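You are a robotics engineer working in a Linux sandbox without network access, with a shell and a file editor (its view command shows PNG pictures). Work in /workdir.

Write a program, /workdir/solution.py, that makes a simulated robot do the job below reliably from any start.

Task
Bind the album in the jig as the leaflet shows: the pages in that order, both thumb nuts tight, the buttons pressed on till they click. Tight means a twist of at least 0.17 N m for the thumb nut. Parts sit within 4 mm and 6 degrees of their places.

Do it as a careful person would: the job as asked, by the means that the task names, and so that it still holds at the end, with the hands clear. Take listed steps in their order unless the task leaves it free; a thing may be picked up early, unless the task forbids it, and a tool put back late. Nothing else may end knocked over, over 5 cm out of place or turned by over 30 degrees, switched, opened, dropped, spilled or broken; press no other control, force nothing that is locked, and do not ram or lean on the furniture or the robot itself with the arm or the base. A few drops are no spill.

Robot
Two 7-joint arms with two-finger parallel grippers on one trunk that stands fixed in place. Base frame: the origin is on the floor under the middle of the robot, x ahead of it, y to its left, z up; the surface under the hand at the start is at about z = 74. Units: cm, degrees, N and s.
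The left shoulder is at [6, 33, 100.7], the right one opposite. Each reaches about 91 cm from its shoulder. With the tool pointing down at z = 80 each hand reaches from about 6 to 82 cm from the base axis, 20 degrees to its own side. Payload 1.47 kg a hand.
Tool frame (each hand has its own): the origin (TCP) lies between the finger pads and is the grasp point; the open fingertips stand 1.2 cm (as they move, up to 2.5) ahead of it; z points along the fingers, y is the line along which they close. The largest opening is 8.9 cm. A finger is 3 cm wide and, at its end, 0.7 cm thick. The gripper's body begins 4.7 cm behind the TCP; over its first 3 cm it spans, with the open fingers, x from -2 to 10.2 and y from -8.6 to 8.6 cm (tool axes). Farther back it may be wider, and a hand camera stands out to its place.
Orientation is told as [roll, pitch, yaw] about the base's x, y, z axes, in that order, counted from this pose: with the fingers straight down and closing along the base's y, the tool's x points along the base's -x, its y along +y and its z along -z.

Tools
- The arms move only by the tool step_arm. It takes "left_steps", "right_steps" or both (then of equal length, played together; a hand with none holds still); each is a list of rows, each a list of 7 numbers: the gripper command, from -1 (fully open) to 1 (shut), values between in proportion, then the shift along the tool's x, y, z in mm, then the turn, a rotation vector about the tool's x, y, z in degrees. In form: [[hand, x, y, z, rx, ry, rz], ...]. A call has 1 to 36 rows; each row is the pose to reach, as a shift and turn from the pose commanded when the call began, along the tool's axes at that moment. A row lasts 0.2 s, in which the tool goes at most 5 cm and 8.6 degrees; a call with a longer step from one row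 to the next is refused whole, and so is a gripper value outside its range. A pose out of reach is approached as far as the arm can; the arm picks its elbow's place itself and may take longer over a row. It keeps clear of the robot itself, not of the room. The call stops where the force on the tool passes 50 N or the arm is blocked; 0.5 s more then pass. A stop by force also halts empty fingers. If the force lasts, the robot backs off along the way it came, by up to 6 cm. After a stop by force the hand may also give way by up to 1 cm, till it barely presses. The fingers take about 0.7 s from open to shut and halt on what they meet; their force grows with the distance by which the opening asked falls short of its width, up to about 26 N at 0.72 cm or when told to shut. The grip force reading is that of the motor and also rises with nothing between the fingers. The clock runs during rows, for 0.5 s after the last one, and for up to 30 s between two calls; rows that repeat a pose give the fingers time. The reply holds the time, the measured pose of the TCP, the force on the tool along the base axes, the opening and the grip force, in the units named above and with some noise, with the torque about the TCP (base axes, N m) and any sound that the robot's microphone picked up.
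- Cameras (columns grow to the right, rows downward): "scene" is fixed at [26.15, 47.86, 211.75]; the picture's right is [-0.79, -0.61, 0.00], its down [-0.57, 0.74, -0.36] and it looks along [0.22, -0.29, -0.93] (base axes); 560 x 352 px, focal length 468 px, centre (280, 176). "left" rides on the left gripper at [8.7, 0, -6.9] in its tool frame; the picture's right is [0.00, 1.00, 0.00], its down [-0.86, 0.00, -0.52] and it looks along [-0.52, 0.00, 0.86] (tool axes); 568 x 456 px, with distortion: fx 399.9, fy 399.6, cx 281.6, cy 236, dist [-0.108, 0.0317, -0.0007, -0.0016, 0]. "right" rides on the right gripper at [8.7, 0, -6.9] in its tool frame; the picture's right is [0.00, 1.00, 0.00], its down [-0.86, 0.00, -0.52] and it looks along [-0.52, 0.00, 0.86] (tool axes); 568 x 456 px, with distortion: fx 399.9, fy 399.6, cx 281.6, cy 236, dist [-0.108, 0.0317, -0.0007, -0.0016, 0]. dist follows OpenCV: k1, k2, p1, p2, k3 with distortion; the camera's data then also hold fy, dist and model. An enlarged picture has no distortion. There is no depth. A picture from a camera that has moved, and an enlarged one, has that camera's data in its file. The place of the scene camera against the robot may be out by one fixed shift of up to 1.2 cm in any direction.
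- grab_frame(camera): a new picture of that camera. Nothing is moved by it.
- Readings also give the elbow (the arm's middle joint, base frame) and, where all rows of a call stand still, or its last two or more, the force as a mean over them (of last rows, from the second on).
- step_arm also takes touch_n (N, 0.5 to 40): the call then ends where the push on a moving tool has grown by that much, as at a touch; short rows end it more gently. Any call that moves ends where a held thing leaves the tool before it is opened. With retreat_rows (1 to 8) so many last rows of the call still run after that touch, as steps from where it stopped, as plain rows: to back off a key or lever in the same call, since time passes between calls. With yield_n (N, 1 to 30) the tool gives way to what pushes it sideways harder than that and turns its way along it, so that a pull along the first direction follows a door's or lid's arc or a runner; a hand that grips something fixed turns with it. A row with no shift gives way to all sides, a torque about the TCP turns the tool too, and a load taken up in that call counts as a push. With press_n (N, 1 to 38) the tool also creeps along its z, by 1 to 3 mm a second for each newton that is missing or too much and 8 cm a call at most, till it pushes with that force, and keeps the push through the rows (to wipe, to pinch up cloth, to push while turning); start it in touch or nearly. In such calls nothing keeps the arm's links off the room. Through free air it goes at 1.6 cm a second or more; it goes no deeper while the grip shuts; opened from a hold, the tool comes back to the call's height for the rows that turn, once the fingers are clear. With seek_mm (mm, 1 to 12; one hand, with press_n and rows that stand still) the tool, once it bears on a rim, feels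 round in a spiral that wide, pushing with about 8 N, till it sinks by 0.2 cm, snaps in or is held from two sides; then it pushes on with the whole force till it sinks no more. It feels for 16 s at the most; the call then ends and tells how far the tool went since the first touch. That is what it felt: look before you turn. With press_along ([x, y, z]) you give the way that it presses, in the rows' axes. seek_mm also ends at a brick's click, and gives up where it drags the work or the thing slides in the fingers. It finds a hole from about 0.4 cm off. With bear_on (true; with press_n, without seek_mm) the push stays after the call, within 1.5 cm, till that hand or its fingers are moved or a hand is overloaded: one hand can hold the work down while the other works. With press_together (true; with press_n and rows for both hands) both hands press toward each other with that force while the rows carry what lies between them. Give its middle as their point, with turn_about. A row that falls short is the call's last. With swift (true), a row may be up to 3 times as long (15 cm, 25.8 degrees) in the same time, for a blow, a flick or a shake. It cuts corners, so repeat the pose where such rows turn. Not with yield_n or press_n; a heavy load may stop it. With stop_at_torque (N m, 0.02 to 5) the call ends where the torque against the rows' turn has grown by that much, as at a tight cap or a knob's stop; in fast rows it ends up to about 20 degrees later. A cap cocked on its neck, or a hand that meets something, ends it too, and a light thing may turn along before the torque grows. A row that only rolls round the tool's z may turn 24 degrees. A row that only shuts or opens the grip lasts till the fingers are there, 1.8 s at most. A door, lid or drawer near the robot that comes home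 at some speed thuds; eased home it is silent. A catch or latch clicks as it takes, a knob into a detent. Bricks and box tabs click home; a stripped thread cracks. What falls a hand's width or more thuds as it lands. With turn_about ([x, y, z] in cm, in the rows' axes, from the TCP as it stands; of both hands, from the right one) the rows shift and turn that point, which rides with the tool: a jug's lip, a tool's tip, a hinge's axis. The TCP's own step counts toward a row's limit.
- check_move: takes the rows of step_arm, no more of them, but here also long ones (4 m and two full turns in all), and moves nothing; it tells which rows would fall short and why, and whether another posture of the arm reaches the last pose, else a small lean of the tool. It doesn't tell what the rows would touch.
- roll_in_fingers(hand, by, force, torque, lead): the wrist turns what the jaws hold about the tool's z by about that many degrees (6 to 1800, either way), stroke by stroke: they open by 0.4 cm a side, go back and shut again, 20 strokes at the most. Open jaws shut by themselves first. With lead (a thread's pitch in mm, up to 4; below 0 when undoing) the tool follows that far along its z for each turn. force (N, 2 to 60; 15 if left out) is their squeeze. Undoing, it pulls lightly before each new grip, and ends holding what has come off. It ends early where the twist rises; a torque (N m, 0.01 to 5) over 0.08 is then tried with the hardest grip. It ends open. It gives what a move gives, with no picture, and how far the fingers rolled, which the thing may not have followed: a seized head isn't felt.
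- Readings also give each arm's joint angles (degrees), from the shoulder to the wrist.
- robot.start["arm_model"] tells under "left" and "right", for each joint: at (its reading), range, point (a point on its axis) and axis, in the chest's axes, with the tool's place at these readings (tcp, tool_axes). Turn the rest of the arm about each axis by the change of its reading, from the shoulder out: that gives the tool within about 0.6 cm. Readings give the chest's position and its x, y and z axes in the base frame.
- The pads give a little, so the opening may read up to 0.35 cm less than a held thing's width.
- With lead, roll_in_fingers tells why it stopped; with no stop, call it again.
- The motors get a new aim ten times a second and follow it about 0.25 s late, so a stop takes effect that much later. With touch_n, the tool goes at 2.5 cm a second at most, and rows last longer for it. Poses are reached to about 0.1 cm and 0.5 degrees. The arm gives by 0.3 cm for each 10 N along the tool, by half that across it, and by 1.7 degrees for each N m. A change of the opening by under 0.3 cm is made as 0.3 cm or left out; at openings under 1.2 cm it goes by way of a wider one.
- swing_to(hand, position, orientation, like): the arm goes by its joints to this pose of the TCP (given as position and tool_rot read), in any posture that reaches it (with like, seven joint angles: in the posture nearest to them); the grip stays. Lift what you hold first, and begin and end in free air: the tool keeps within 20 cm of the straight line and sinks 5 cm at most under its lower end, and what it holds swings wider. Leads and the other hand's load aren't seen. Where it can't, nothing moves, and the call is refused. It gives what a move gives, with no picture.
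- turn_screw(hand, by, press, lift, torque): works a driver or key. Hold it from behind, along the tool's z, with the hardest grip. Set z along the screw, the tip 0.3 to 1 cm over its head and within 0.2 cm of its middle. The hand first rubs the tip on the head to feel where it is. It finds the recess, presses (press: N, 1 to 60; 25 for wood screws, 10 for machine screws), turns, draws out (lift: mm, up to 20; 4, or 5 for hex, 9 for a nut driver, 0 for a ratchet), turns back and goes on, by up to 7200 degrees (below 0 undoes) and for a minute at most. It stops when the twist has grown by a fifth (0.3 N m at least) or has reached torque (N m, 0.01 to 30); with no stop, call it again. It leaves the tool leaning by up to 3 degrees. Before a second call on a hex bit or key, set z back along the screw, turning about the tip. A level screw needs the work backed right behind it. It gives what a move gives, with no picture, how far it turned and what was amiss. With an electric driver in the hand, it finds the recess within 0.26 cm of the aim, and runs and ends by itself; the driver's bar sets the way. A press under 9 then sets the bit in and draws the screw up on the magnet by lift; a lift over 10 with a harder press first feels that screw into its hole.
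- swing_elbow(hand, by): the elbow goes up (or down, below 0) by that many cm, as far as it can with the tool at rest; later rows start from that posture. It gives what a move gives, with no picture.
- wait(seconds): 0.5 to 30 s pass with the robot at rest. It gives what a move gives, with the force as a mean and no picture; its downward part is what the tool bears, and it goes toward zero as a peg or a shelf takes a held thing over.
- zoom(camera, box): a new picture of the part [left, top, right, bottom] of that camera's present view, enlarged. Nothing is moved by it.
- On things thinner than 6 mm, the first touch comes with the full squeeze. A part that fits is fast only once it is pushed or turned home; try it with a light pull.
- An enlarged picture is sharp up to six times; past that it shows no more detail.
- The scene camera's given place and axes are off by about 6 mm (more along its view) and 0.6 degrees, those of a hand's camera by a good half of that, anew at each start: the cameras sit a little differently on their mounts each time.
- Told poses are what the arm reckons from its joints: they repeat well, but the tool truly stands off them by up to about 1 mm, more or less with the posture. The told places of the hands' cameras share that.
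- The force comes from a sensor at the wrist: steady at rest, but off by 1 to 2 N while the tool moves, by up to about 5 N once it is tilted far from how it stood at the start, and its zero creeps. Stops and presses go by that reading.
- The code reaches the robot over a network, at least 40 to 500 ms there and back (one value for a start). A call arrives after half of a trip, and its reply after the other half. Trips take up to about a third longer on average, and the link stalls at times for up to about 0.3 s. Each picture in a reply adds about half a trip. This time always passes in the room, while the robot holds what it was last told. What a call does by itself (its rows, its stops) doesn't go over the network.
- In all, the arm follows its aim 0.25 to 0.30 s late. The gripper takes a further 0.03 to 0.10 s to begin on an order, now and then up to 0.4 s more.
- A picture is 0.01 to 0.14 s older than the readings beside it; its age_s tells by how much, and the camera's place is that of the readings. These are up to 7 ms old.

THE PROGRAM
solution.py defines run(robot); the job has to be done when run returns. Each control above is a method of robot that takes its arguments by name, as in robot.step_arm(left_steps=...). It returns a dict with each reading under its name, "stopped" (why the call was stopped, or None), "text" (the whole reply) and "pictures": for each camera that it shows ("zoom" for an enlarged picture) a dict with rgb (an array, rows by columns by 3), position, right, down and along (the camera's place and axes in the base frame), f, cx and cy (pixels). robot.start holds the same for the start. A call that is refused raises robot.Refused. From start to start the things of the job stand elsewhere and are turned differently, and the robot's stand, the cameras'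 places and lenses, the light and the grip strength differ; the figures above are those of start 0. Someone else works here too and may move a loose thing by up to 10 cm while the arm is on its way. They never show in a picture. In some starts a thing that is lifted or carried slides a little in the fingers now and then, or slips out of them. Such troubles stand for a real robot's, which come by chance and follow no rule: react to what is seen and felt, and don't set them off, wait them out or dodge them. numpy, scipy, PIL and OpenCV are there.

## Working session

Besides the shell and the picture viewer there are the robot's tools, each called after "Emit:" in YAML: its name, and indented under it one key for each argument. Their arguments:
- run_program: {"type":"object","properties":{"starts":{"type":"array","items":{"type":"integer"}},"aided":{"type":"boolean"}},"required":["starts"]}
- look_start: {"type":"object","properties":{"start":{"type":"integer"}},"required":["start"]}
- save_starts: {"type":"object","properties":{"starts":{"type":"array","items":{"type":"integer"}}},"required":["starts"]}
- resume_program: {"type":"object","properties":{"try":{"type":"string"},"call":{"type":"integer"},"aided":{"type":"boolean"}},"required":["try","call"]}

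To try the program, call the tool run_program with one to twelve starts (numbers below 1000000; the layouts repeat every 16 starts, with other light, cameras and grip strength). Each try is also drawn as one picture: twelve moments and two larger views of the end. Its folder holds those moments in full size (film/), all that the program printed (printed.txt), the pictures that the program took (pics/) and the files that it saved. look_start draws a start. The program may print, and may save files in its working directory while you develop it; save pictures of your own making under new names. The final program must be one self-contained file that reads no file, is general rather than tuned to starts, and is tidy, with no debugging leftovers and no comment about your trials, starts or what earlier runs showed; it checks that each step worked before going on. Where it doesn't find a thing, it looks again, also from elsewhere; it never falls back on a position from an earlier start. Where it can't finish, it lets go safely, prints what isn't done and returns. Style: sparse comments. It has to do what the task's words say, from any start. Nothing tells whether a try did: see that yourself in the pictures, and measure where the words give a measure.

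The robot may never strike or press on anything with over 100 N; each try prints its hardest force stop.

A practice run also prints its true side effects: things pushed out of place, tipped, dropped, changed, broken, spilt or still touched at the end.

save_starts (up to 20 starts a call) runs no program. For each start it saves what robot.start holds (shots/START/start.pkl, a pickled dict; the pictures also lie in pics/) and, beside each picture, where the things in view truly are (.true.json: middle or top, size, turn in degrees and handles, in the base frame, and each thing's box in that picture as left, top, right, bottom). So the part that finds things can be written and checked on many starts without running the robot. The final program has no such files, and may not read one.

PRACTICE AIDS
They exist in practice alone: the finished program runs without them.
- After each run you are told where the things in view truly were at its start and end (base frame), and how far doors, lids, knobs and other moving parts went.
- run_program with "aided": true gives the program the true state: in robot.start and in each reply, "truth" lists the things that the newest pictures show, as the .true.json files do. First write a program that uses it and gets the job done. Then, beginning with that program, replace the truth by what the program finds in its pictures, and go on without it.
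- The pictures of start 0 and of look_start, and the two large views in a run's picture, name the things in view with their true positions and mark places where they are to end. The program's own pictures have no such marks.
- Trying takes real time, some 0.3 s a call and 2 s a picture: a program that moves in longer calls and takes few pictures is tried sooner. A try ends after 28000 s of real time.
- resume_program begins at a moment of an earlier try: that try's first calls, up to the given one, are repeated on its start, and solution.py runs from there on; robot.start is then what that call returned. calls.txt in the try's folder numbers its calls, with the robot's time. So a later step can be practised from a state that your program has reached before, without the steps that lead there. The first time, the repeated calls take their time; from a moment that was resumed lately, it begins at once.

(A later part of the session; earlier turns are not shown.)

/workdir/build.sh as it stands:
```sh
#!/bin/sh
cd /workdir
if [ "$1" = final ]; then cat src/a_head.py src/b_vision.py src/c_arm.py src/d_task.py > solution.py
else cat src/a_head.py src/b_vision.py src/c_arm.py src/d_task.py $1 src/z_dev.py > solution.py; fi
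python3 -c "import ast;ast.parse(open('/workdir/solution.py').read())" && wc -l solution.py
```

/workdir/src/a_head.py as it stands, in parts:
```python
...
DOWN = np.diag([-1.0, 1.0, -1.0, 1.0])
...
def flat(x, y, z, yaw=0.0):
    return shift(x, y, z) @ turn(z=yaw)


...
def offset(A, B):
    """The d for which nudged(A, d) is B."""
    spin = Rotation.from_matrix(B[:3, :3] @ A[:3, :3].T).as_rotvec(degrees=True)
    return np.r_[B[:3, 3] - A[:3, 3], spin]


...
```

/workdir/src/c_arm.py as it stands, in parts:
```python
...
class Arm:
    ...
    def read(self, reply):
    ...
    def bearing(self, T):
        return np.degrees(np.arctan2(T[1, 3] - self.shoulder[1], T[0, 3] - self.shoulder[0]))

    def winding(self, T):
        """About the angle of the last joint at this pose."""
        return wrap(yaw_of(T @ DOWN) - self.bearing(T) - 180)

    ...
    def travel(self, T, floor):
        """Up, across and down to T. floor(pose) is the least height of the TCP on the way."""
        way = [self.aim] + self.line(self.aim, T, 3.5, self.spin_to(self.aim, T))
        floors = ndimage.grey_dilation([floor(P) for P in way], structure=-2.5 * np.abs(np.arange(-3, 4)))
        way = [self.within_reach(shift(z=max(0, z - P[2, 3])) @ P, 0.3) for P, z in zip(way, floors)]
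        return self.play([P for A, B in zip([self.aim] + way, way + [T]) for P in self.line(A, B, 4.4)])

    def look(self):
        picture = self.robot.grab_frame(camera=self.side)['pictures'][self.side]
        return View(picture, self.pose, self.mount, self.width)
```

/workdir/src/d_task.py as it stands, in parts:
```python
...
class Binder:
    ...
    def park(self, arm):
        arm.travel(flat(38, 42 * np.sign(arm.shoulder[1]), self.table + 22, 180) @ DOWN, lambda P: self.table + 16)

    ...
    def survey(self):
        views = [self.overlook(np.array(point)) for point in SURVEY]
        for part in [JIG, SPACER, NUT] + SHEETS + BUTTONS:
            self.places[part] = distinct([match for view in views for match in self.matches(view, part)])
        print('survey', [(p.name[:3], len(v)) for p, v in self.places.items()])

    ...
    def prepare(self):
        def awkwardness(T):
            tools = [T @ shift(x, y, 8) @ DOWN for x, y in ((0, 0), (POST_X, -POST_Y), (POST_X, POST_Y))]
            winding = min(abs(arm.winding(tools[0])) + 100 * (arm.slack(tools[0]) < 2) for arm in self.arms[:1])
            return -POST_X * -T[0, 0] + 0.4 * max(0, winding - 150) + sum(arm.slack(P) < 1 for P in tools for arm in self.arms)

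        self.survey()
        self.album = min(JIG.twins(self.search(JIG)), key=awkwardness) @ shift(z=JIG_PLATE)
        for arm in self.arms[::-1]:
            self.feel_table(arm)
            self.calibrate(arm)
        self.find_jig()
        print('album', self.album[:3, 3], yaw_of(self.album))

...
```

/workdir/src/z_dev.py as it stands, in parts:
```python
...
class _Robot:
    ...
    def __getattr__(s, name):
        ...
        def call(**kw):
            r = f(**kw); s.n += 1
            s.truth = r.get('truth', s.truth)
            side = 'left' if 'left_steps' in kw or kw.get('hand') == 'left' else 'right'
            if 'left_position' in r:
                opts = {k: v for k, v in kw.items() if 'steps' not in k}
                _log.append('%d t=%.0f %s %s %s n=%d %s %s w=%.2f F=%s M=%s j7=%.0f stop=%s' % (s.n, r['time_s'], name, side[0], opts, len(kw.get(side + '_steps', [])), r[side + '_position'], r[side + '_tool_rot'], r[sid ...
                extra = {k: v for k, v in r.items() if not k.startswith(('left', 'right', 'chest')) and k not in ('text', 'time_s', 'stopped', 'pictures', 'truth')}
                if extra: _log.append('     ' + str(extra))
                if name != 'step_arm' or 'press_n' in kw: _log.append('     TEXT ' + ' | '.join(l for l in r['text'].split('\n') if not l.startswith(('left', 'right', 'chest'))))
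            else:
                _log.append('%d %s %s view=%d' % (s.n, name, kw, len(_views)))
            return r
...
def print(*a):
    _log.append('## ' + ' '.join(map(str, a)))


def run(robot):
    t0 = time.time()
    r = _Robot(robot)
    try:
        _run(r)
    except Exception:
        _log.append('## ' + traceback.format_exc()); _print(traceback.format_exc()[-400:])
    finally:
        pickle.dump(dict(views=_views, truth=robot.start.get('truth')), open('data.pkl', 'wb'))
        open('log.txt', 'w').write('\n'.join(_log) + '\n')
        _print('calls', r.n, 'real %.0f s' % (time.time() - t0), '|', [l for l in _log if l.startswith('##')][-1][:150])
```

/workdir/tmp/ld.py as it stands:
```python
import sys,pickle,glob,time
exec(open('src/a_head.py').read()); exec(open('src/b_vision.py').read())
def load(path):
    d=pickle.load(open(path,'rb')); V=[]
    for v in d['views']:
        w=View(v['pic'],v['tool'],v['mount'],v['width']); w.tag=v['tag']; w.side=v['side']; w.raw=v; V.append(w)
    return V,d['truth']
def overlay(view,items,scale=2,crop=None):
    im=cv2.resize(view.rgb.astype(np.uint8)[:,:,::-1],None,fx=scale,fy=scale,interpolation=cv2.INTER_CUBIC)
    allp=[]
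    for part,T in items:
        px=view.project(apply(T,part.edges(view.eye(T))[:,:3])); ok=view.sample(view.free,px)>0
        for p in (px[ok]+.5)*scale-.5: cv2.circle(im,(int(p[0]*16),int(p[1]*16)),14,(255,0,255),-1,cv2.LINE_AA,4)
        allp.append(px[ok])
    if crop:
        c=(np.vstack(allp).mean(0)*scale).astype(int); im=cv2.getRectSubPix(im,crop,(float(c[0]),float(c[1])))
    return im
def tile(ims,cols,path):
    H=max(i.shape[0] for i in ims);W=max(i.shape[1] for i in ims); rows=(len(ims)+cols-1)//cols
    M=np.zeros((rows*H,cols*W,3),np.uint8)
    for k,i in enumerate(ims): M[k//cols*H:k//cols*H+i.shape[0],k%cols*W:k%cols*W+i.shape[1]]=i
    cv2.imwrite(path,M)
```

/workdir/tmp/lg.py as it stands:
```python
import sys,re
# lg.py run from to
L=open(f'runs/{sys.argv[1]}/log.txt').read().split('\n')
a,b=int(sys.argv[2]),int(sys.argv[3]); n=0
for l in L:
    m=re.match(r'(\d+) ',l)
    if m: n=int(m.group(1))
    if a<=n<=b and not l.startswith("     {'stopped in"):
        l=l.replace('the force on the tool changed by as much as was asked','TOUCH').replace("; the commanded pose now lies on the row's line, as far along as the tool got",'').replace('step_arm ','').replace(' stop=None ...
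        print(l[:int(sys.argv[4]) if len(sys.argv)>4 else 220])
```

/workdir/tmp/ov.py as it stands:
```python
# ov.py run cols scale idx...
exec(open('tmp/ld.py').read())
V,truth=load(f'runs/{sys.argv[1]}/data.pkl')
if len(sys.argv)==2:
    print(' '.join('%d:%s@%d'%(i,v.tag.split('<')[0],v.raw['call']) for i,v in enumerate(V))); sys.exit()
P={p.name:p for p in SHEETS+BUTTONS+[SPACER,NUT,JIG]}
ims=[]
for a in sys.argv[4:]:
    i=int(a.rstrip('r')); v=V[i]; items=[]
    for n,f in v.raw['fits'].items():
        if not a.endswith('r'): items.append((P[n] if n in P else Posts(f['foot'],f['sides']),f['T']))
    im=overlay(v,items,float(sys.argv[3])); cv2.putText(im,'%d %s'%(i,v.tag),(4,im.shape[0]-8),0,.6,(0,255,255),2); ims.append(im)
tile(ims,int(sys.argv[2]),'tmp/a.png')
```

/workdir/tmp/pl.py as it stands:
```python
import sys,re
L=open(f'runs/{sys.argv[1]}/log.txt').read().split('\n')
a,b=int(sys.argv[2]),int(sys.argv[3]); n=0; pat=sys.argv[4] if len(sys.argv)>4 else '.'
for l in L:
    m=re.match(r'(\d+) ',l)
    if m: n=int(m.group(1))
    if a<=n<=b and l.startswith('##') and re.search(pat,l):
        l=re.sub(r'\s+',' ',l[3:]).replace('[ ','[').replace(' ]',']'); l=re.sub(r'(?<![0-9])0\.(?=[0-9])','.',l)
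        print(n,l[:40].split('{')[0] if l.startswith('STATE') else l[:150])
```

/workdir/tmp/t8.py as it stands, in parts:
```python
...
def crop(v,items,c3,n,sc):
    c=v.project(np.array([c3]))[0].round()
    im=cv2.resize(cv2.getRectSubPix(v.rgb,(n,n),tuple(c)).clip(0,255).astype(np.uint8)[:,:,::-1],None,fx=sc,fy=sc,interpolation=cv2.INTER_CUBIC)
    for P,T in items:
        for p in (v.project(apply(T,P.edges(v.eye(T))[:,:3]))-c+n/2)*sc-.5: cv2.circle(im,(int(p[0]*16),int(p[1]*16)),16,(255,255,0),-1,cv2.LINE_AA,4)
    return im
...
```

```bash
cd /workdir && python3 - <<'E'
from PIL import Image
import glob
f=sorted(glob.glob('runs/013_start7/film/*'))
im=Image.new('RGB',(1920,800))
for k,i in enumerate([1,6,11]):
    a=Image.open(f[i]).crop((320,0,640,400)).resize((640,800),Image.LANCZOS); im.paste(a,(640*k,0))
im.resize((1440,600)).save('tmp/a.png')
import pickle,numpy as np
s=pickle.load(open('shots/7/start.pkl','rb'))
m=s['arm_model']['right']
for k in m: print(k,m[k])
print(s['chest position'], s['left_elbow'], s['right_elbow'])
for i in range(16):
    s=pickle.load(open('shots/%d/start.pkl'%i,'rb')); print(i,s['chest position'],s['left_joint angles'],s['right_joint angles'])
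E
```

```text
at [82.63, -23.92, -50.98, 123.75, -19.18, 72.82, -139.96]
range [[-175.0, 175.0], [-116.0, 118.0], [-175.0, 175.0], [-3.0, 181.0], [-175.0, 175.0], [-95.0, 178.0], [-175.0, 175.0]]
point [[6.0, -33.0, 0.0], [6.0, -33.0, 0.0], [4.48, -44.78, 26.78], [8.91, -42.31, 28.12], [37.24, -21.8, 24.99], [37.24, -21.8, 24.99], [43.05, -16.9, 15.29]]
axis [[0.0, 0.0, 1.0], [-0.9917, 0.1283, 0.0], [-0.052, -0.4021, 0.9141], [-0.5334, 0.7851, 0.315], [0.7309, 0.6151, -0.2955], [-0.6436, 0.7653, 0.0011], [-0.0009, 0.0007, -1.0]]
slides [False, False, False, False, False, False, False]
tcp [43.04, -16.89, 0.31]
tool_axes [[-1.0, -0.0005, 0.0009], [-0.0005, 1.0, 0.0007], [-0.0009, 0.0007, -1.0]]
[0.02, -0.01, 100.7] [6.59, 34.0, 130.4] [8.91, -42.29, 128.78]
0 [0.0, -0.01, 100.72] [93.1, -26.6, -68.3, 118.1, -25.8, 73.9, -145.2] [-69.5, 23.3, 92.6, 111.9, -24.8, 71.0, -148.1]
1 [-0.0, 0.01, 100.7] [37.3, -11.5, 1.7, 113.1, 0.4, 78.2, -141.2] [78.1, -35.8, -44.1, 119.7, -24.0, 87.9, -139.1]
2 [0.01, -0.0, 100.7] [28.6, 0.4, 4.8, 112.0, 0.1, 67.6, -146.5] [-65.1, -40.1, 46.3, 124.2, 27.9, 86.5, 151.7]
3 [-0.01, -0.0, 100.69] [41.0, -8.7, -12.1, 111.1, -1.9, 77.4, -150.5] [80.1, -10.9, -62.2, 120.4, -10.6, 65.1, -157.2]
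4 [0.01, 0.0, 100.71] [38.8, -15.8, -14.6, 125.6, -4.2, 69.8, -153.9] [81.2, -28.6, -48.8, 122.6, -21.6, 78.0, -139.2]
5 [0.02, 0.0, 100.69] [28.1, -2.3, 4.1, 107.0, 0.2, 75.2, -147.9] [114.4, -44.1, -87.8, 98.0, -44.2, 85.7, -148.5]
6 [0.02, 0.01, 100.71] [54.2, -19.5, -16.3, 118.9, -5.6, 79.8, -140.3] [114.7, -38.5, -88.4, 100.7, -38.9, 82.5, -147.2]
7 [0.02, -0.01, 100.7] [39.9, -10.1, -12.8, 122.5, -2.3, 67.4, -151.8] [82.6, -23.9, -51.0, 123.7, -19.2, 72.8, -140.0]
8 [0.01, 0.01, 100.69] [38.3, -19.7, -15.2, 121.3, -5.2, 77.8, -154.9] [79.5, -32.7, -48.8, 127.6, -24.7, 76.6, -138.3]
9 [0.0, -0.01, 100.71] [39.8, -10.5, -13.0, 123.2, -2.5, 67.1, -152.0] [76.0, -16.3, -55.3, 123.2, -14.4, 67.0, -152.5]
10 [0.0, 0.01, 100.7] [42.7, -15.3, -5.2, 117.1, -1.4, 78.2, -142.0] [90.1, -47.2, -55.9, 124.6, -37.4, 87.3, -133.0]
11 [-0.01, 0.02, 100.7] [39.7, -10.3, -12.9, 123.5, -2.5, 66.6, -152.0] [80.5, -31.0, -45.8, 116.8, -21.7, 86.2, -139.4]
12 [-0.0, -0.0, 100.68] [61.0, -23.0, -22.2, 118.2, -8.5, 83.2, -138.6] [82.9, -22.1, -51.5, 123.9, -18.1, 71.2, -140.4]
13 [-0.0, 0.03, 100.71] [34.7, -11.9, -14.5, 124.4, -3.2, 67.1, -158.2] [-69.7, 26.8, 86.5, 105.1, -27.7, 74.9, -155.9]
14 [-0.01, 0.01, 100.7] [40.6, -6.8, -11.5, 118.9, -1.5, 67.7, -150.2] [78.2, -36.3, -46.6, 126.3, -25.9, 81.4, -138.1]
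15 [0.02, 0.01, 100.69] [38.9, -15.2, -14.5, 126.4, -4.1, 68.4, -153.8] [75.2, -22.0, -57.4, 123.6, -19.6, 69.9, -153.4]
```

View /workdir/tmp/a.png

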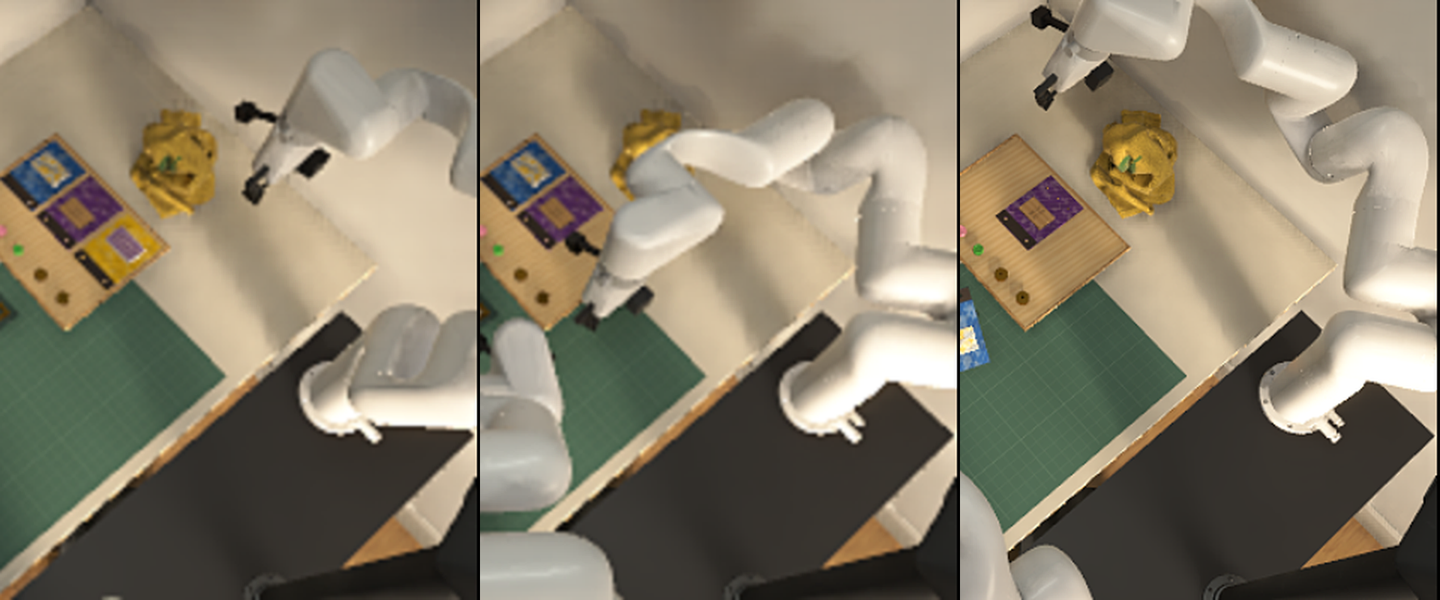

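```bash
cd /workdir && python3 tmp/ov.py 013_start0 2 1 38 39r && cp tmp/a.png tmp/b.png && python3 tmp/ov.py 013_start7 2 1 61r 62r && python3 -c "
from PIL import Image
a,b=Image.open('tmp/b.png'),Image.open('tmp/a.png')
c=Image.new('RGB',(a.width,a.height+b.height));c.paste(a,(0,0));c.paste(b,(0,a.height));c.save('tmp/a.png')"
```

```text
(no output)
```

View /workdir/tmp/a.png

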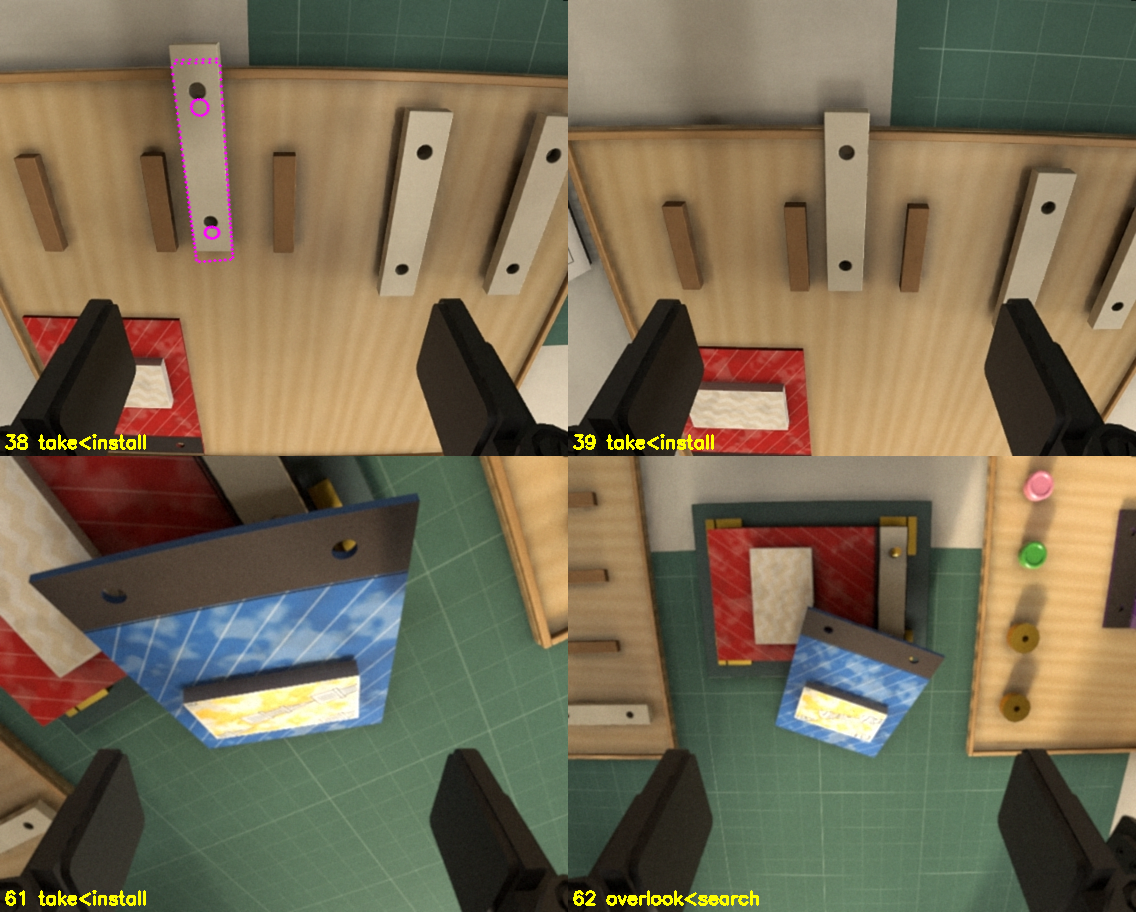

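```bash
cd /workdir && python3 - <<'E'
s=open('src/z_dev.py').read()
s=s.replace("j7=%.0f stop","J=%s stop").replace("r[side + '_joint angles'][6], r['stopped']","[round(j) for j in r[side + '_joint angles']], r['stopped']")
s=s.replace("if name != 'step_arm' or 'press_n' in kw:","if name != 'step_arm' or 'press_n' in kw or 'short' in r['text']:")
open('src/z_dev.py','w').write(s)
open('tmp/e1.py','w').write('''

def run(robot):
    b = Binder(robot); b.album = flat(59, 8.5, 74.8, 90); b.stack = 1
    for arm in b.arms:
        s = np.sign(arm.shoulder[1])
        T = arm.pose
        r = robot.swing_to(hand=arm.side, position=T[:3, 3].tolist(), orientation=[0, 0, 0], like=[-s * arm.bearing(T), 0, 0, 110, 0, 70, arm.sense * arm.winding(T)])
        arm.read(r); arm.aim = arm.pose
        b.park(arm)
    arm = b.arms[1]
    for x, y, z, yaw in [(62, -20, 98, 180), (38, 8, 84, 180), (50, -23, 86, 0), (50, -23, 86, -90), (59, 11, 87, 90), (38, 8, 84, 180), (71, -23, 86, -90), (59, 11, 87, 90), (72, -8, 86, 0), (59, 2, 87, 180), (38, -42, 96, 180), (72, -8, 86, 90)]:
        arm.travel(flat(x, y, z, yaw) @ DOWN, lambda P: 84)
        print(x, y, z, yaw, offset(flat(x, y, z, yaw) @ DOWN, arm.pose).round(1), arm.reply['right_elbow'], np.round(arm.joints))
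    arm.read(robot.swing_elbow(hand='right', by=20)); print(arm.reply['right_elbow'], np.round(arm.joints))
''')
E
./build.sh tmp/e1.py
```

```text
1102 solution.py
```

Emit:
run_program:
  starts: [7]
  aided: true

```text
start 7: the program ran to its end; ended at 75 s after 24 calls; force stops 0; side effects: none; picture: runs/014_start7/film.png
truly, at the start (base frame, cm): binding jig middle [59.0, 8.5, 74.7], turned -90.0 degrees; brown back cover middle [60.6, 42.1, 77.8], turned -90.0 degrees; spacer strip middle [49.1, 27.6, 75.5], turned 0.0 degrees; yellow album page middle [50.4, -22.8, 75.1], turned -90.0 degrees; spacer strip middle [54.9, 27.7, 75.5], turned 0.0 degrees; teal album page middle [50.0, 42.0, 75.1], turned -90.0 degrees; spacer strip middle [60.7, 27.7, 75.5], turned 0.0 degrees; red album page middle [71.2, 42.2, 75.1], turned -90.0 degrees; spacer strip middle [66.5, 27.7, 75.5], turned 0.0 degrees; blue album page middle [71.6, -22.8, 75.1], turned -90.0 degrees; spacer strip middle [72.3, 27.8, 75.5], turned 0.0 degrees; purple front cover middle [61.0, -22.8, 75.1], turned -90.0 degrees; thumb nut middle [49.5, -8.5, 75.2], turned 90.0 degrees; thumb nut middle [55.5, -8.5, 75.2], turned 90.0 degrees; pink snap button middle [67.0, -8.5, 75.6], turned 90.0 degrees; green snap button middle [62.0, -8.5, 75.6], turned 90.0 degrees
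truly, at the end (base frame, cm): binding jig middle [59.0, 8.5, 74.7], turned -90.0 degrees; brown back cover middle [60.6, 42.1, 77.8], turned -90.0 degrees; spacer strip middle [49.1, 27.6, 75.5], turned 0.0 degrees; yellow album page middle [50.4, -22.8, 75.1], turned -90.0 degrees; spacer strip middle [54.9, 27.7, 75.5], turned 0.0 degrees; teal album page middle [50.0, 42.0, 75.1], turned -90.0 degrees; spacer strip middle [60.7, 27.7, 75.5], turned 0.0 degrees; red album page middle [71.2, 42.2, 75.1], turned -90.0 degrees; spacer strip middle [66.5, 27.7, 75.5], turned 0.0 degrees; blue album page middle [71.6, -22.8, 75.1], turned -90.0 degrees; spacer strip middle [72.3, 27.8, 75.5], turned 0.0 degrees; purple front cover middle [61.0, -22.8, 75.1], turned -90.0 degrees; thumb nut middle [49.5, -8.5, 75.2], turned 90.0 degrees; thumb nut middle [55.5, -8.5, 75.2], turned 90.0 degrees; pink snap button middle [67.0, -8.5, 75.6], turned 90.0 degrees; green snap button middle [62.0, -8.5, 75.6], turned 90.0 degrees
calls 24 real 85 s | ## [32.4, -23.89, 111.1] [ 17.  60.   8.  44.  -7.  77. 113.]
```

```bash
cd /workdir && python3 tmp/lg.py 014_start7 0 99 330 | grep -v "^[0-9]* t=.* r {}" | sed 's/F=.*J=/J=/'
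```

```text
1 t=1 swing_to l {'hand': 'left','position': [44.02,14.33,99.75],'orientation': [0,0,0],'like': [np.float64(26.148510680928908),0,0,110,0,70,np.float64(-153.75148931907108)]} n=0 [44.02,14.32,99.75] [-0.1,0.0,0.1] w=8.87 J=[40,-10,-13,122,-2,67,-152]
     TEXT time_s: 0.8
2 t=6 l {} n=22 [38.55,39.62,96.3] [-0.1,0.1,164.3] w=8.87 J=[-1,-27,-10,143,-5,64,-23]
3 t=7 l {} n=3 [37.98,42.03,96.01] [0.1,0.0,179.9] w=8.87 J=[-5,-27,-10,143,-5,63,-12]
4 t=9 swing_to r {'hand': 'right','position': [43.03,-16.87,101.01],'orientation': [0,0,0],'like': [np.float64(23.56630389031683),0,0,110,0,70,np.float64(-156.43369610968318)]} n=0 [42.98,-16.86,100.99] [0.0,-0.1,0.0] w=8.87 J=[24,-14,0,125,0,69,-156]
     TEXT time_s: 9.2
## 62 -20 98 180 [-0.   0.  -0.1 -0.2 -0.   0.1] [21.19,-32.02,126.32] [-3. 21. 19. 89. -7. 72. 18.]
## 38 8 84 180 [-0.  -0.1 -0.  -0.3 -0.1 -0. ] [18.4,-24.41,126.4] [ 25.  21.  29. 115. -14.  47.  62.]
## 50 -23 86 0 [ 0.   0.   0.   0.1  0.1 -0.2] [14.09,-33.3,129.3] [ -27.    7.   40.  130.   -6.   45. -163.]
## 50 -23 86 -90 [ 0.   0.   0.   0.   0.1 -0.2] [14.03,-32.79,129.41] [-19.   6.  32. 130.  -4.  45. -74.]
## 59 11 87 90 [-0.1  0.1 -0.  -0.1 -0.1 -0.1] [26.9,-17.02,114.6] [ 36.  52.   7.  56.  -6.  72. 132.]
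## 38 8 84 180 [ 0.  -0.  -0.1 -0.2 -0.2 -0.3] [18.52,-24.49,126.29] [ 25.  21.  29. 115. -14.  47.  62.]
## 71 -23 86 -90 [-0.  -0.1  0.   0.   0.1 -0.1] [30.7,-35.2,117.18] [-12.  48.  32.  72. -25.  68. -69.]
## 59 11 87 90 [ 0.   0.  -0.  -0.2  0.1  0.2] [26.49,-16.49,114.5] [ 38.  52.   3.  55.  -2.  73. 131.]
## 72 -8 86 0 [-0.   0.   0.   0.  -0.2  0.2] [33.6,-26.8,109.89] [   6.   64.   40.   44.  -36.   81. -148.]
## 59 2 87 180 [ 0.  -0.   0.   0.  -0.1  0.1] [26.39,-23.82,120.41] [ 20.  39.  19.  80. -13.  63.  41.]
## 38 -42 96 180 [-0.  -0.  -0.   0.  -0.2  0.1] [-2.29,-31.19,129.2] [-14. -27.  -2. 144.  -1.  63. -15.]
## 72 -8 86 90 [ 0.1  0.   0.1  0.1 -0.  -0. ] [32.42,-23.89,110.99] [ 17.  60.   8.  44.  -7.  77. 113.]
24 t=75 swing_elbow r {'hand': 'right','by': 20} n=0 [72.05,-8.0,86.06] [0.0,-0.1,90.1] w=8.87 J=[17,60,8,44,-7,77,113]
     TEXT time_s: 75.0
## [32.4,-23.89,111.1] [ 17.  60.   8.  44.  -7.  77. 113.]
```

```bash
cd /workdir && python3 - <<'E'
s=open('src/c_arm.py').read()
s=s.replace("""    def look(self):""","""    def straighten(self):
        \"\"\"Swings into the posture with the elbow upright, where the hand stands.\"\"\"
        first = -np.sign(self.shoulder[1]) * self.bearing(self.pose)
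        like = [float(angle) for angle in (first, 0, 0, 110, 0, 70, self.joints[6])]
        self.read(self.robot.swing_to(hand=self.side, position=self.reply[self.side + '_position'],
                                      orientation=self.reply[self.side + '_tool_rot'], like=like))
        self.aim = self.pose

    def look(self):""")
open('src/c_arm.py','w').write(s)
s=open('src/d_task.py').read()
s=s.replace("""        self.survey()
        self.album = min""","""        for arm in self.arms:
            arm.straighten()
        self.survey()
        self.album = min""")
open('src/d_task.py','w').write(s)
E
./build.sh
```

```text
1097 solution.py
```

Emit:
run_program:
  starts: [12,2]
  aided: true

```text
start 12: the program ran to its end; ended at 803 s after 356 calls; force stops 0; side effects: none; picture: runs/015_start12/film.png
truly, at the start (base frame, cm): binding jig middle [66.0, 9.5, 74.7], turned -1.0 degrees; brown back cover middle [61.0, 42.2, 77.8], turned -90.0 degrees; spacer strip middle [49.4, 27.8, 75.5], turned 0.0 degrees; yellow album page middle [50.4, -22.8, 75.1], turned -90.0 degrees; spacer strip middle [55.2, 27.8, 75.5], turned 0.0 degrees; teal album page middle [50.4, 42.2, 75.1], turned -90.0 degrees; spacer strip middle [61.0, 27.8, 75.5], turned 0.0 degrees; red album page middle [71.6, 42.2, 75.1], turned -90.0 degrees; spacer strip middle [66.8, 27.8, 75.5], turned 0.0 degrees; blue album page middle [71.6, -22.8, 75.1], turned -90.0 degrees; spacer strip middle [72.6, 27.8, 75.5], turned 0.0 degrees; purple front cover middle [61.0, -22.8, 75.1], turned -90.0 degrees; thumb nut middle [59.3, -12.7, 75.2], turned 30.0 degrees; thumb nut middle [56.7, -4.0, 74.9], turned 172.0 degrees; pink snap button middle [67.0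, -8.5, 75.6], turned 90.0 degrees; green snap button middle [62.0, -8.5, 75.6], turned 90.0 degrees
truly, at the end (base frame, cm): binding jig middle [66.0, 9.5, 74.7], turned -1.0 degrees; brown back cover middle [66.1, 9.4, 78.0], turned -1.0 degrees; spacer strip middle [60.2, 9.5, 78.3], turned -1.0 degrees; red album page middle [66.1, 9.3, 78.2], turned -1.0 degrees; spacer strip middle [60.2, 9.4, 76.5], turned -1.0 degrees; purple front cover middle [66.1, 9.2, 80.1], turned -2.0 degrees; thumb nut middle [62.1, 8.0, 80.6], turned -43.0 degrees; thumb nut middle [58.4, 20.9, 74.9], turned 17.0 degrees; pink snap button middle [70.7, 12.1, 80.3], turned 14.0 degrees; green snap button middle [70.6, 9.1, 80.3], turned 28.0 degrees; orange snap button middle [70.5, 6.1, 80.3], turned 14.0 degrees; album leaflet middle [88.0, 8.5, 87.3], turned -90.0 degrees; album tray middle [61.0, -18.0, 74.6], turned -90.0 degrees; spacer tray middle [61.0, 36.0, 74.6], turned -90.0 degrees; yellow t-shirt middle [57.3, -44.0, 77.2], its own corners (two of the hem, then the upper outer ends) [[49.4, -44.5, 74.1], [56.6, -43.7, 74.1], [62.3, -53.9, 74.1], [51.8, -36.4, 74.1]], the middle of its top edge [65.7, -46.3, 74.5], 21% lying open
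calls 356 real 1408 s | ## seated [ 0.27  0.03 -0.09 23.7  -9.94 -0.16] 0.85

start 2: the program ran to its end; ended at 483 s after 212 calls; force stops 0; side effects: none; picture: runs/015_start2/film.png
truly, at the start (base frame, cm): binding jig middle [57.2, -0.8, 74.7], turned -87.0 degrees; brown back cover middle [66.0, 32.2, 77.8], turned -90.0 degrees; spacer strip middle [54.4, 17.8, 75.5], turned 0.0 degrees; yellow album page middle [54.4, -34.1, 75.1], turned -92.0 degrees; spacer strip middle [60.2, 17.8, 75.5], turned 0.0 degrees; teal album page middle [55.4, 32.2, 75.1], turned -90.0 degrees; spacer strip middle [66.0, 17.8, 75.5], turned 0.0 degrees; red album page middle [76.6, 32.2, 75.1], turned -90.0 degrees; spacer strip middle [71.8, 17.8, 75.5], turned 0.0 degrees; blue album page middle [75.6, -34.8, 75.1], turned -92.0 degrees; spacer strip middle [77.6, 17.8, 75.5], turned 0.0 degrees; purple front cover middle [65.0, -34.4, 75.1], turned -92.0 degrees; thumb nut middle [54.2, -14.2, 74.6], turned -144.0 degrees; thumb nut middle [71.6, -13.8, 74.6], turned 178.0 degrees; pink snap button middle [71.5, -20.3, 75.6], turned 88.0 degrees; green snap button middle [66.5, -20.2, 75.6], turned 88.0 degrees
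truly, at the end (base frame, cm): binding jig middle [57.2, -0.8, 74.7], turned -87.0 degrees; brown back cover middle [57.3, -0.9, 78.0], turned -87.0 degrees; spacer strip middle [54.4, 17.8, 75.5], turned 0.0 degrees; yellow album page middle [57.3, -0.9, 76.3], turned -87.0 degrees; spacer strip middle [57.0, 5.0, 78.3], turned 93.0 degrees; teal album page middle [57.2, -0.9, 77.2], turned -87.0 degrees; spacer strip middle [57.0, 5.0, 77.4], turned 93.0 degrees; red album page middle [57.2, -0.9, 78.2], turned -87.0 degrees; spacer strip middle [57.0, 5.0, 76.5], turned 93.0 degrees; blue album page middle [56.8, -2.5, 79.1], turned -88.0 degrees; spacer strip middle [57.0, 5.0, 75.5], turned 93.0 degrees; purple front cover middle [65.0, -34.4, 75.1], turned -92.0 degrees; thumb nut middle [54.2, -14.2, 74.6], turned -144.0 degrees; thumb nut middle [71.6, -13.8, 74.6], turned 178.0 degrees; pink snap button middle [71.5, -20.3, 75.6], turned 88.0 degrees; green snap button middle [66.5, -20.2, 75.6], turned 88.0 degrees
ceback (most recent call last):
  File "solution.py", line 1091, in run
    _run(r)
    ~~~~^^^
  File "solution.py", line 1027, in run
    binder.install(*step)
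    ~~~~~~~~~~~~~~^^^^^^^
  File "solution.py", line 991, in install
    T = self.search(part, T)
  File "solution.py", line 716, in search
    raise Stuck('the %s was not found' % part.name)
<run_path>.Stuck: the blue page was not found

calls 212 real 795 s | ## Traceback (most recent call last):
  File "solution.py", line 1091, in run
    _run(r)
    ~~~~^^^
  File "solution.py", line 1027, in run
    bind
```

```bash
cd /workdir; python3 tmp/pl.py 015_start12 215 999 '^(?!.*(stereo|recognise))' | cut -c1-130 | head -90; echo; python3 tmp/pl.py 015_start2 160 185 | cut -c1-130; grep -c slipped runs/015_*/log.txt;  grep -h "swing_to" runs/015_*/log.txt | sed 's/{.*}//' | cut -c1-200
```

```text
220  sank to [.01 -.03 -.08 -.01 -.1 -.15] False [-.5 -.5 -.3]
224  sank to [.02 .02 0. -.2 -0. .1] True [-.2 -.3 -.1]
232  sank to [-.01 .01 -.02 .1 -.2 .04] False [.2 .4 0.]
237 in hand purple front cover [.03 0. -.08 .14 .33 .13] [.03 0. -.03 .24 .23 .08] .91
237 album [.03 -.04 .03] -.06 .87 74.77
238  hover [-.03 -.02 2.16 .25 .23 -.07]
239  sank to [.03 -.04 .77 .25 .23 -.07] False [-.1 .3 -.4]
240 in hand purple front cover [0. 0. 0. -.12 .07 -.03] [.03 0. -.03 .13 .29 .05] .91
240 album [-.02 -.06 0.] .03 .74 74.77
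240  off by [.02 .07 0. -.12 .07 -.06]
241  sank to [.03 .03 .13 .03 .39 -.14] True [.2 .4 .8]
244 seated [-.01 .06 .02 -.08 .86 -.15] .89
244 STATE thumb nut 
249  sank to [-.03 .02 -.04 -.07 -.07 -.13] False [.1 .1 .2]
253 in hand thumb nut [.33 -0. -.28 -0. -1.93 -0.] [.3 0. -.26 0. -2.03 .13] .89
253 album [-.06 .04 -0.] .0 .93 74.77
254  hover [.05 -.03 1.76 -.11 .21 .03]
255  sank to [.04 .01 1.07 -.11 .21 -.07] True [.1 .4 .4]
256 rolled [.21 .12 .82 -.75 .34 30.01]
259 seated [.61 -.4 1.15 -17.63 5.49 .1] .35
259 STATE thumb nut 
264  sank to [-.06 -.05 -.03 .1 .02 .01] False [.2 .4 0.]
268  sank to [.06 .03 .05 0. .3 -.1] True [.2 .3 -.3]
275  sank to [.02 -.01 -.03 .21 -.24 .09] False [-.3 .3 .2]
279 in hand thumb nut [.3 .01 -.25 -0. -1.88 -0.] [.33 .01 -.24 .3 -1.98 -.09] .83
279 album [.03 .02 0.] -.0 .89 74.77
280  hover [0. .02 1.77 -.02 -.24 -.17]
281  sank to [.02 -0. 1.07 -.02 -.24 -.17] True [0. .4 .6]
282 rolled [.000e+00 1.000e-02 7.500e-01 -1.150e+00 5.000e-01 3.999e+01]
285 seated [1.1 .67 1.78 21.05 -17.56 .63] .21
285 STATE orange button 
291  sank to [-.03 .03 -.03 .29 .08 0.] False [-.4 -.3 -.5]
295  sank to [.03 .01 .04 .1 0. 0.] True [-.6 -.4 -.2]
303  sank to [.04 .05 .01 -.1 -.17 .1] False [-.1 .1 0.]
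307 in hand orange button [.13 -0. -.25 -0. .97 -0.] [.26 -0. -.26 -0. .77 -.1] .8
307 cover [.01 .05 -.01 .28 .36 -.21] .8
308  hover [-.02 -.07 1.1 -.36 -.06 -.28]
309  sank to [.03 -.03 -.02 .04 -.16 .02] False [.2 .4 1.6]
310 pressed [.09 -.09 -.31 .04 -.46 .01]
313 seated [.12 -.2 .12 5.88 -.28 -.01] .88
313 STATE green button 
318  sank to [-.02 -.01 .07 .1 .17 .1] False [-.1 .2 0.]
322 in hand green button [.2 -.02 -.11 0. -11.72 0.] [1.800e-01 -2.000e-02 -2.100e-01 -1.000e-02 -1.162e+01 -1.000e-01] .86
322 cover [.09 -.06 .02 .22 .24 -.4] .88
323  hover [.03 0. 1.06 .21 .04 .16]
324  sank to [.01 -.03 .03 -.2 -.16 .1] True [.2 0. 1.8]
325 pressed [.07 -.22 -.33 0. -.16 -.1]
328 seated [.05 -.47 .1 -5.72 3.82 .63] .84
328 STATE pink button 
334  sank to [-.03 .04 .06 .12 -.07 .1] False [-.4 -.6 -.6]
338  sank to [0. -.02 .01 0. 0. .2] True [-.5 -.4 -.2]
346  sank to [.01 .01 -.01 -.06 -.31 -.1] False [0. .1 0.]
350 in hand pink button [.05 -.01 -.08 -0. -5.13 -0.] [.08 -.01 -.11 .1 -5.43 -0.] .76
350 cover [.1 -.18 -.04 .89 -.05 -1.37] .92
351  hover [-.01 .08 .95 .04 -.17 .3]
352  sank to [.01 0. .07 -.06 -.06 -.11] True [-.1 .1 1.6]
353 pressed [.04 -.08 -.23 -.05 .04 -.22]
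356 seated [.27 .03 -.09 23.7 -9.94 -.16] .85

161 in hand spacer strip [.07 -.02 -.05 0. .25 -.54] [.05 -.02 -.01 0. .15 -.57] .96
161 album [-.01 .03 -.01] .21 .81 74.78
162  hover [.03 -.01 3.72 -.01 .05 .1]
163  sank to [0. .03 2.36 -.01 .05 .1] False [.2 -.2 -.1]
164 in hand spacer strip [-.04 0. .05 0. .29 .02] [.01 -.01 .04 .01 .44 -.55] .93
164 album [-.01 .01 0.] -.25 .7 74.79
164  off by [.03 -.01 .04 .01 -.29 .27]
165  sank to [.01 .04 .12 0. -.24 -.13] True [0. -.2 .7]
168 seated [.08 -0. .26 .12 -1.22 -.05] .83
168 STATE blue page 
171 recognise blue page [75.65 -34.81 74.6] -91.9 .0 .99
173 recognise blue page [75.62 -34.77 74.6] -92.0 .0 .99
173 stereo [.02 -.13 -.19] -.19
174  sank to [-.01 0. -.08 .1 .1 .09] False [-.1 -.2 .2]
177 slipped
179 recognise blue page [57.02 -2.28 74.6] -89.6 .0 .09
181 search blue page [57.26241006 -2.27500764] 0
183 search blue page [57.26241006 -2.27500764] 0
185 search blue page [66 -6] 0
runs/015_start12/log.txt:0
runs/015_start2/log.txt:1
1 t=1 swing_to l  n=0 [37.02, 12.79, 108.53] [0.0, 0.0, 0.0] w=8.88 F=[0.5, 0.2, 0.0] M=[-0.02, 0.07, 0.0] J=[42, -21, -7, 118, -2, 83, -144] stop=None
2 t=4 swing_to r  n=0 [43.28, -16.25, 100.27] [0.0, 0.1, 0.1] w=8.88 F=[-0.1, -0.1, 0.0] M=[0.02, -0.03, 0.0] J=[24, -13, 0, 124, 0, 68, -156] stop=None
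1 t=1 swing_to l  n=0 [45.75, 6.76, 99.4] [0.0, 0.1, 0.1] w=8.87 F=[0.0, 0.0, -0.1] M=[0.0, 0.0, 0.0] J=[29, 0, 5, 112, 0, 68, -146] stop=None
2 t=3 swing_to r  n=0 [41.62, -33.51, 105.54] [-0.1, 0.1, 0.0] w=8.87 F=[-0.1, 0.1, 0.0] M=[0.01, -0.01, 0.0] J=[-29, -26, 23, 125, 10, 79, 169] stop=None
```

```bash
cd /workdir && python3 tmp/ov.py 015_start12 | tr ' ' '\n' | tail -42 | tr '\n' ' '; echo; awk '/^256 /,/^257 /' runs/015_start12/log.txt | cut -c1-700 | grep -v "^right\|^left\|^chest"; awk '/^282 /,/^283 /' runs/015_start12/log.txt | cut -c1-700 | head -4;  awk '/^310 /,/^311 /' runs/015_start12/log.txt | cut -c1-600| head -5; python3 tmp/lg.py 015_start2 174 178 | sed 's/M=.*J=/J=/'
```

```text
54:thread@190 55:check_seated@194 56:take@196 57:take@198 58:line_up@203 59:thread@206 60:check_seated@210 61:take@213 62:take@215 63:take@217 64:take@219 65:take@229 66:take@231 67:line_up@237 68:thread@240 69:check_seated@244 70:take@246 71:take@248 72:line_up@253 73:check_seated@259 74:take@261 75:take@263 76:take@272 77:take@274 78:line_up@279 79:check_seated@285 80:take@288 81:take@290 82:take@300 83:take@302 84:press_on@307 85:check_seated@313 86:take@315 87:take@317 88:press_on@322 89:check_seated@328 90:take@331 91:take@333 92:take@343 93:take@345 94:press_on@350 95:check_seated@356 
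256 t=590 roll_in_fingers l {'hand': 'left', 'by': 1800, 'torque': 0.25, 'lead': 0.8} n=0 [60.5, 6.54, 83.89] [0.8, 1.9, 179.7] w=0.00 F=[0.2, 0.2, 0.2] M=[0.0, 0.02, -0.01] J=[-108, -54, 115, 91, 53, 68, -4] stop=the grip shut on nothing
     {'stops so far': 1, 'fingers rolled': 150.0, 'strokes': 2}
     TEXT time_s: 589.7 | stops so far: 1 | fingers rolled: 150.0 | strokes: 2 | stopped: the grip shut on nothing
## rolled [ 0.21  0.12  0.82 -0.75  0.34 30.01]
257 t=591 step_arm l {} n=1 [60.5, 6.54, 83.89] [0.8, 1.9, 179.7] w=3.48 F=[0.2, 0.2, 0.1] M=[-0.01, 0.01, -0.01] J=[-108, -54, 115, 91, 53, 68, -4] stop=None
282 t=653 roll_in_fingers l {'hand': 'left', 'by': 1800, 'torque': 0.25, 'lead': 0.8} n=0 [60.37, 12.42, 83.8] [0.9, 1.7, -170.1] w=0.00 F=[0.4, 0.4, 0.1] M=[-0.03, 0.04, -0.01] J=[-106, -56, 109, 98, 57, 68, -3] stop=the grip shut on nothing
     {'stops so far': 1, 'fingers rolled': 140.0, 'strokes': 2}
     TEXT time_s: 653.4 | stops so far: 1 | fingers rolled: 140.0 | strokes: 2 | stopped: the grip shut on nothing
## rolled [ 0.000e+00  1.000e-02  7.500e-01 -1.150e+00  5.000e-01  3.999e+01]
310 t=711 step_arm l {'press_n': 20} n=10 [70.66, 6.12, 82.54] [-0.1, -1.1, 89.7] w=1.92 F=[-5.7, 1.7, 20.1] M=[0.11, 0.26, 0.03] J=[-136, -69, 127, 48, 48, 80, -84] stop=None
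     {'heard': 'snap', 'stops so far': 2}
     TEXT time_s: 710.7 | heard: snap | stops so far: 2
## pressed [ 0.09 -0.09 -0.31  0.04 -0.46  0.01]
311 t=713 step_arm l {} n=1 [70.62, 6.13, 82.65] [0.0, -1.0, 89.7] w=2.92 F=[0.2, 0.3, 0.0] M=[-0.02, 0.03, -0.01] J=[-136, -68, 127, 49, 48, 80, -84] stop=None
174 t=374 r {'touch_n': 3.0} n=8 [75.59,-35.17,76.89] [-0.1,0.1,-91.9] w=8.41 F=[-0.1,-0.2,0.2] J=[14,65,-32,56,31,67,-102]
##    sank to [-0.01  0.   -0.08  0.1   0.1   0.09] False [-0.1 -0.2  0.2]
175 t=375 r {} n=1 [75.58,-35.16,76.91] [-0.1,0.1,-91.9] w=6.61 F=[-0.3,-0.2,0.2] J=[14,65,-32,56,31,67,-102]
176 t=376 r {} n=2 [75.53,-35.24,78.38] [-0.1,0.1,-91.9] w=6.61 F=[-0.3,-0.2,-0.4] J=[15,64,-34,56,33,69,-103]
177 t=380 r {} n=13 [57.29,-2.67,84.96] [-0.2,-0.1,-87.2] w=5.69 F=[-0.4,-0.4,0.1] J=[61,37,-38,93,26,59,-78] stop=row 13 (right hand): the held thing left the tool; the commanded pose is now the measu
## slipped
178 t=381 r {} n=3 [57.33,-2.71,83.87] [-0.1,-0.1,-87.2] w=8.87 F=[-0.3,-0.1,0.2] J=[60,38,-37,94,26,58,-78]
```

```bash
cd /workdir && cat tmp/crop.py tmp/ld.py; python3 tmp/ov.py 015_start12 3 1 71 72 73r 84 88 95
```

```text
# crop.py run scale size idx... : crops round post tips
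exec(open('tmp/ld.py').read())
V,truth=load(f'runs/{sys.argv[1]}/data.pkl'); sc=int(sys.argv[2]); n=int(sys.argv[3]); ims=[]
for a in sys.argv[4:]:
    v=V[int(a)]; f=v.raw['fits']['posts']; P=Posts(f['foot'],f['sides']); T=f['T']
    for y in (-3,3):
        c=v.project(apply(T,[[POST_X,y,5.6]]))[0].round()
        im=cv2.resize(cv2.getRectSubPix(v.rgb,(n,n),tuple(c)).clip(0,255).astype(np.uint8)[:,:,::-1],None,fx=sc,fy=sc,interpolation=cv2.INTER_CUBIC)
        for p in (v.project(apply(T,P.edges(v.eye(T))[::2,:3]))-c+n/2)*sc-.5: cv2.circle(im,(int(p[0]*16),int(p[1]*16)),14,(255,0,255),-1,cv2.LINE_AA,4)
        ims.append(im)
tile(ims,4,'tmp/a.png')
import sys,pickle,glob,time
exec(open('src/a_head.py').read()); exec(open('src/b_vision.py').read())
def load(path):
    d=pickle.load(open(path,'rb')); V=[]
    for v in d['views']:
        w=View(v['pic'],v['tool'],v['mount'],v['width']); w.tag=v['tag']; w.side=v['side']; w.raw=v; V.append(w)
    return V,d['truth']
def overlay(view,items,scale=2,crop=None):
    im=cv2.resize(view.rgb.astype(np.uint8)[:,:,::-1],None,fx=scale,fy=scale,interpolation=cv2.INTER_CUBIC)
    allp=[]
    for part,T in items:
        px=view.project(apply(T,part.edges(view.eye(T))[:,:3])); ok=view.sample(view.free,px)>0
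        for p in (px[ok]+.5)*scale-.5: cv2.circle(im,(int(p[0]*16),int(p[1]*16)),14,(255,0,255),-1,cv2.LINE_AA,4)
        allp.append(px[ok])
    if crop:
        c=(np.vstack(allp).mean(0)*scale).astype(int); im=cv2.getRectSubPix(im,crop,(float(c[0]),float(c[1])))
    return im
def tile(ims,cols,path):
    H=max(i.shape[0] for i in ims);W=max(i.shape[1] for i in ims); rows=(len(ims)+cols-1)//cols
    M=np.zeros((rows*H,cols*W,3),np.uint8)
    for k,i in enumerate(ims): M[k//cols*H:k//cols*H+i.shape[0],k%cols*W:k%cols*W+i.shape[1]]=i
    cv2.imwrite(path,M)
```

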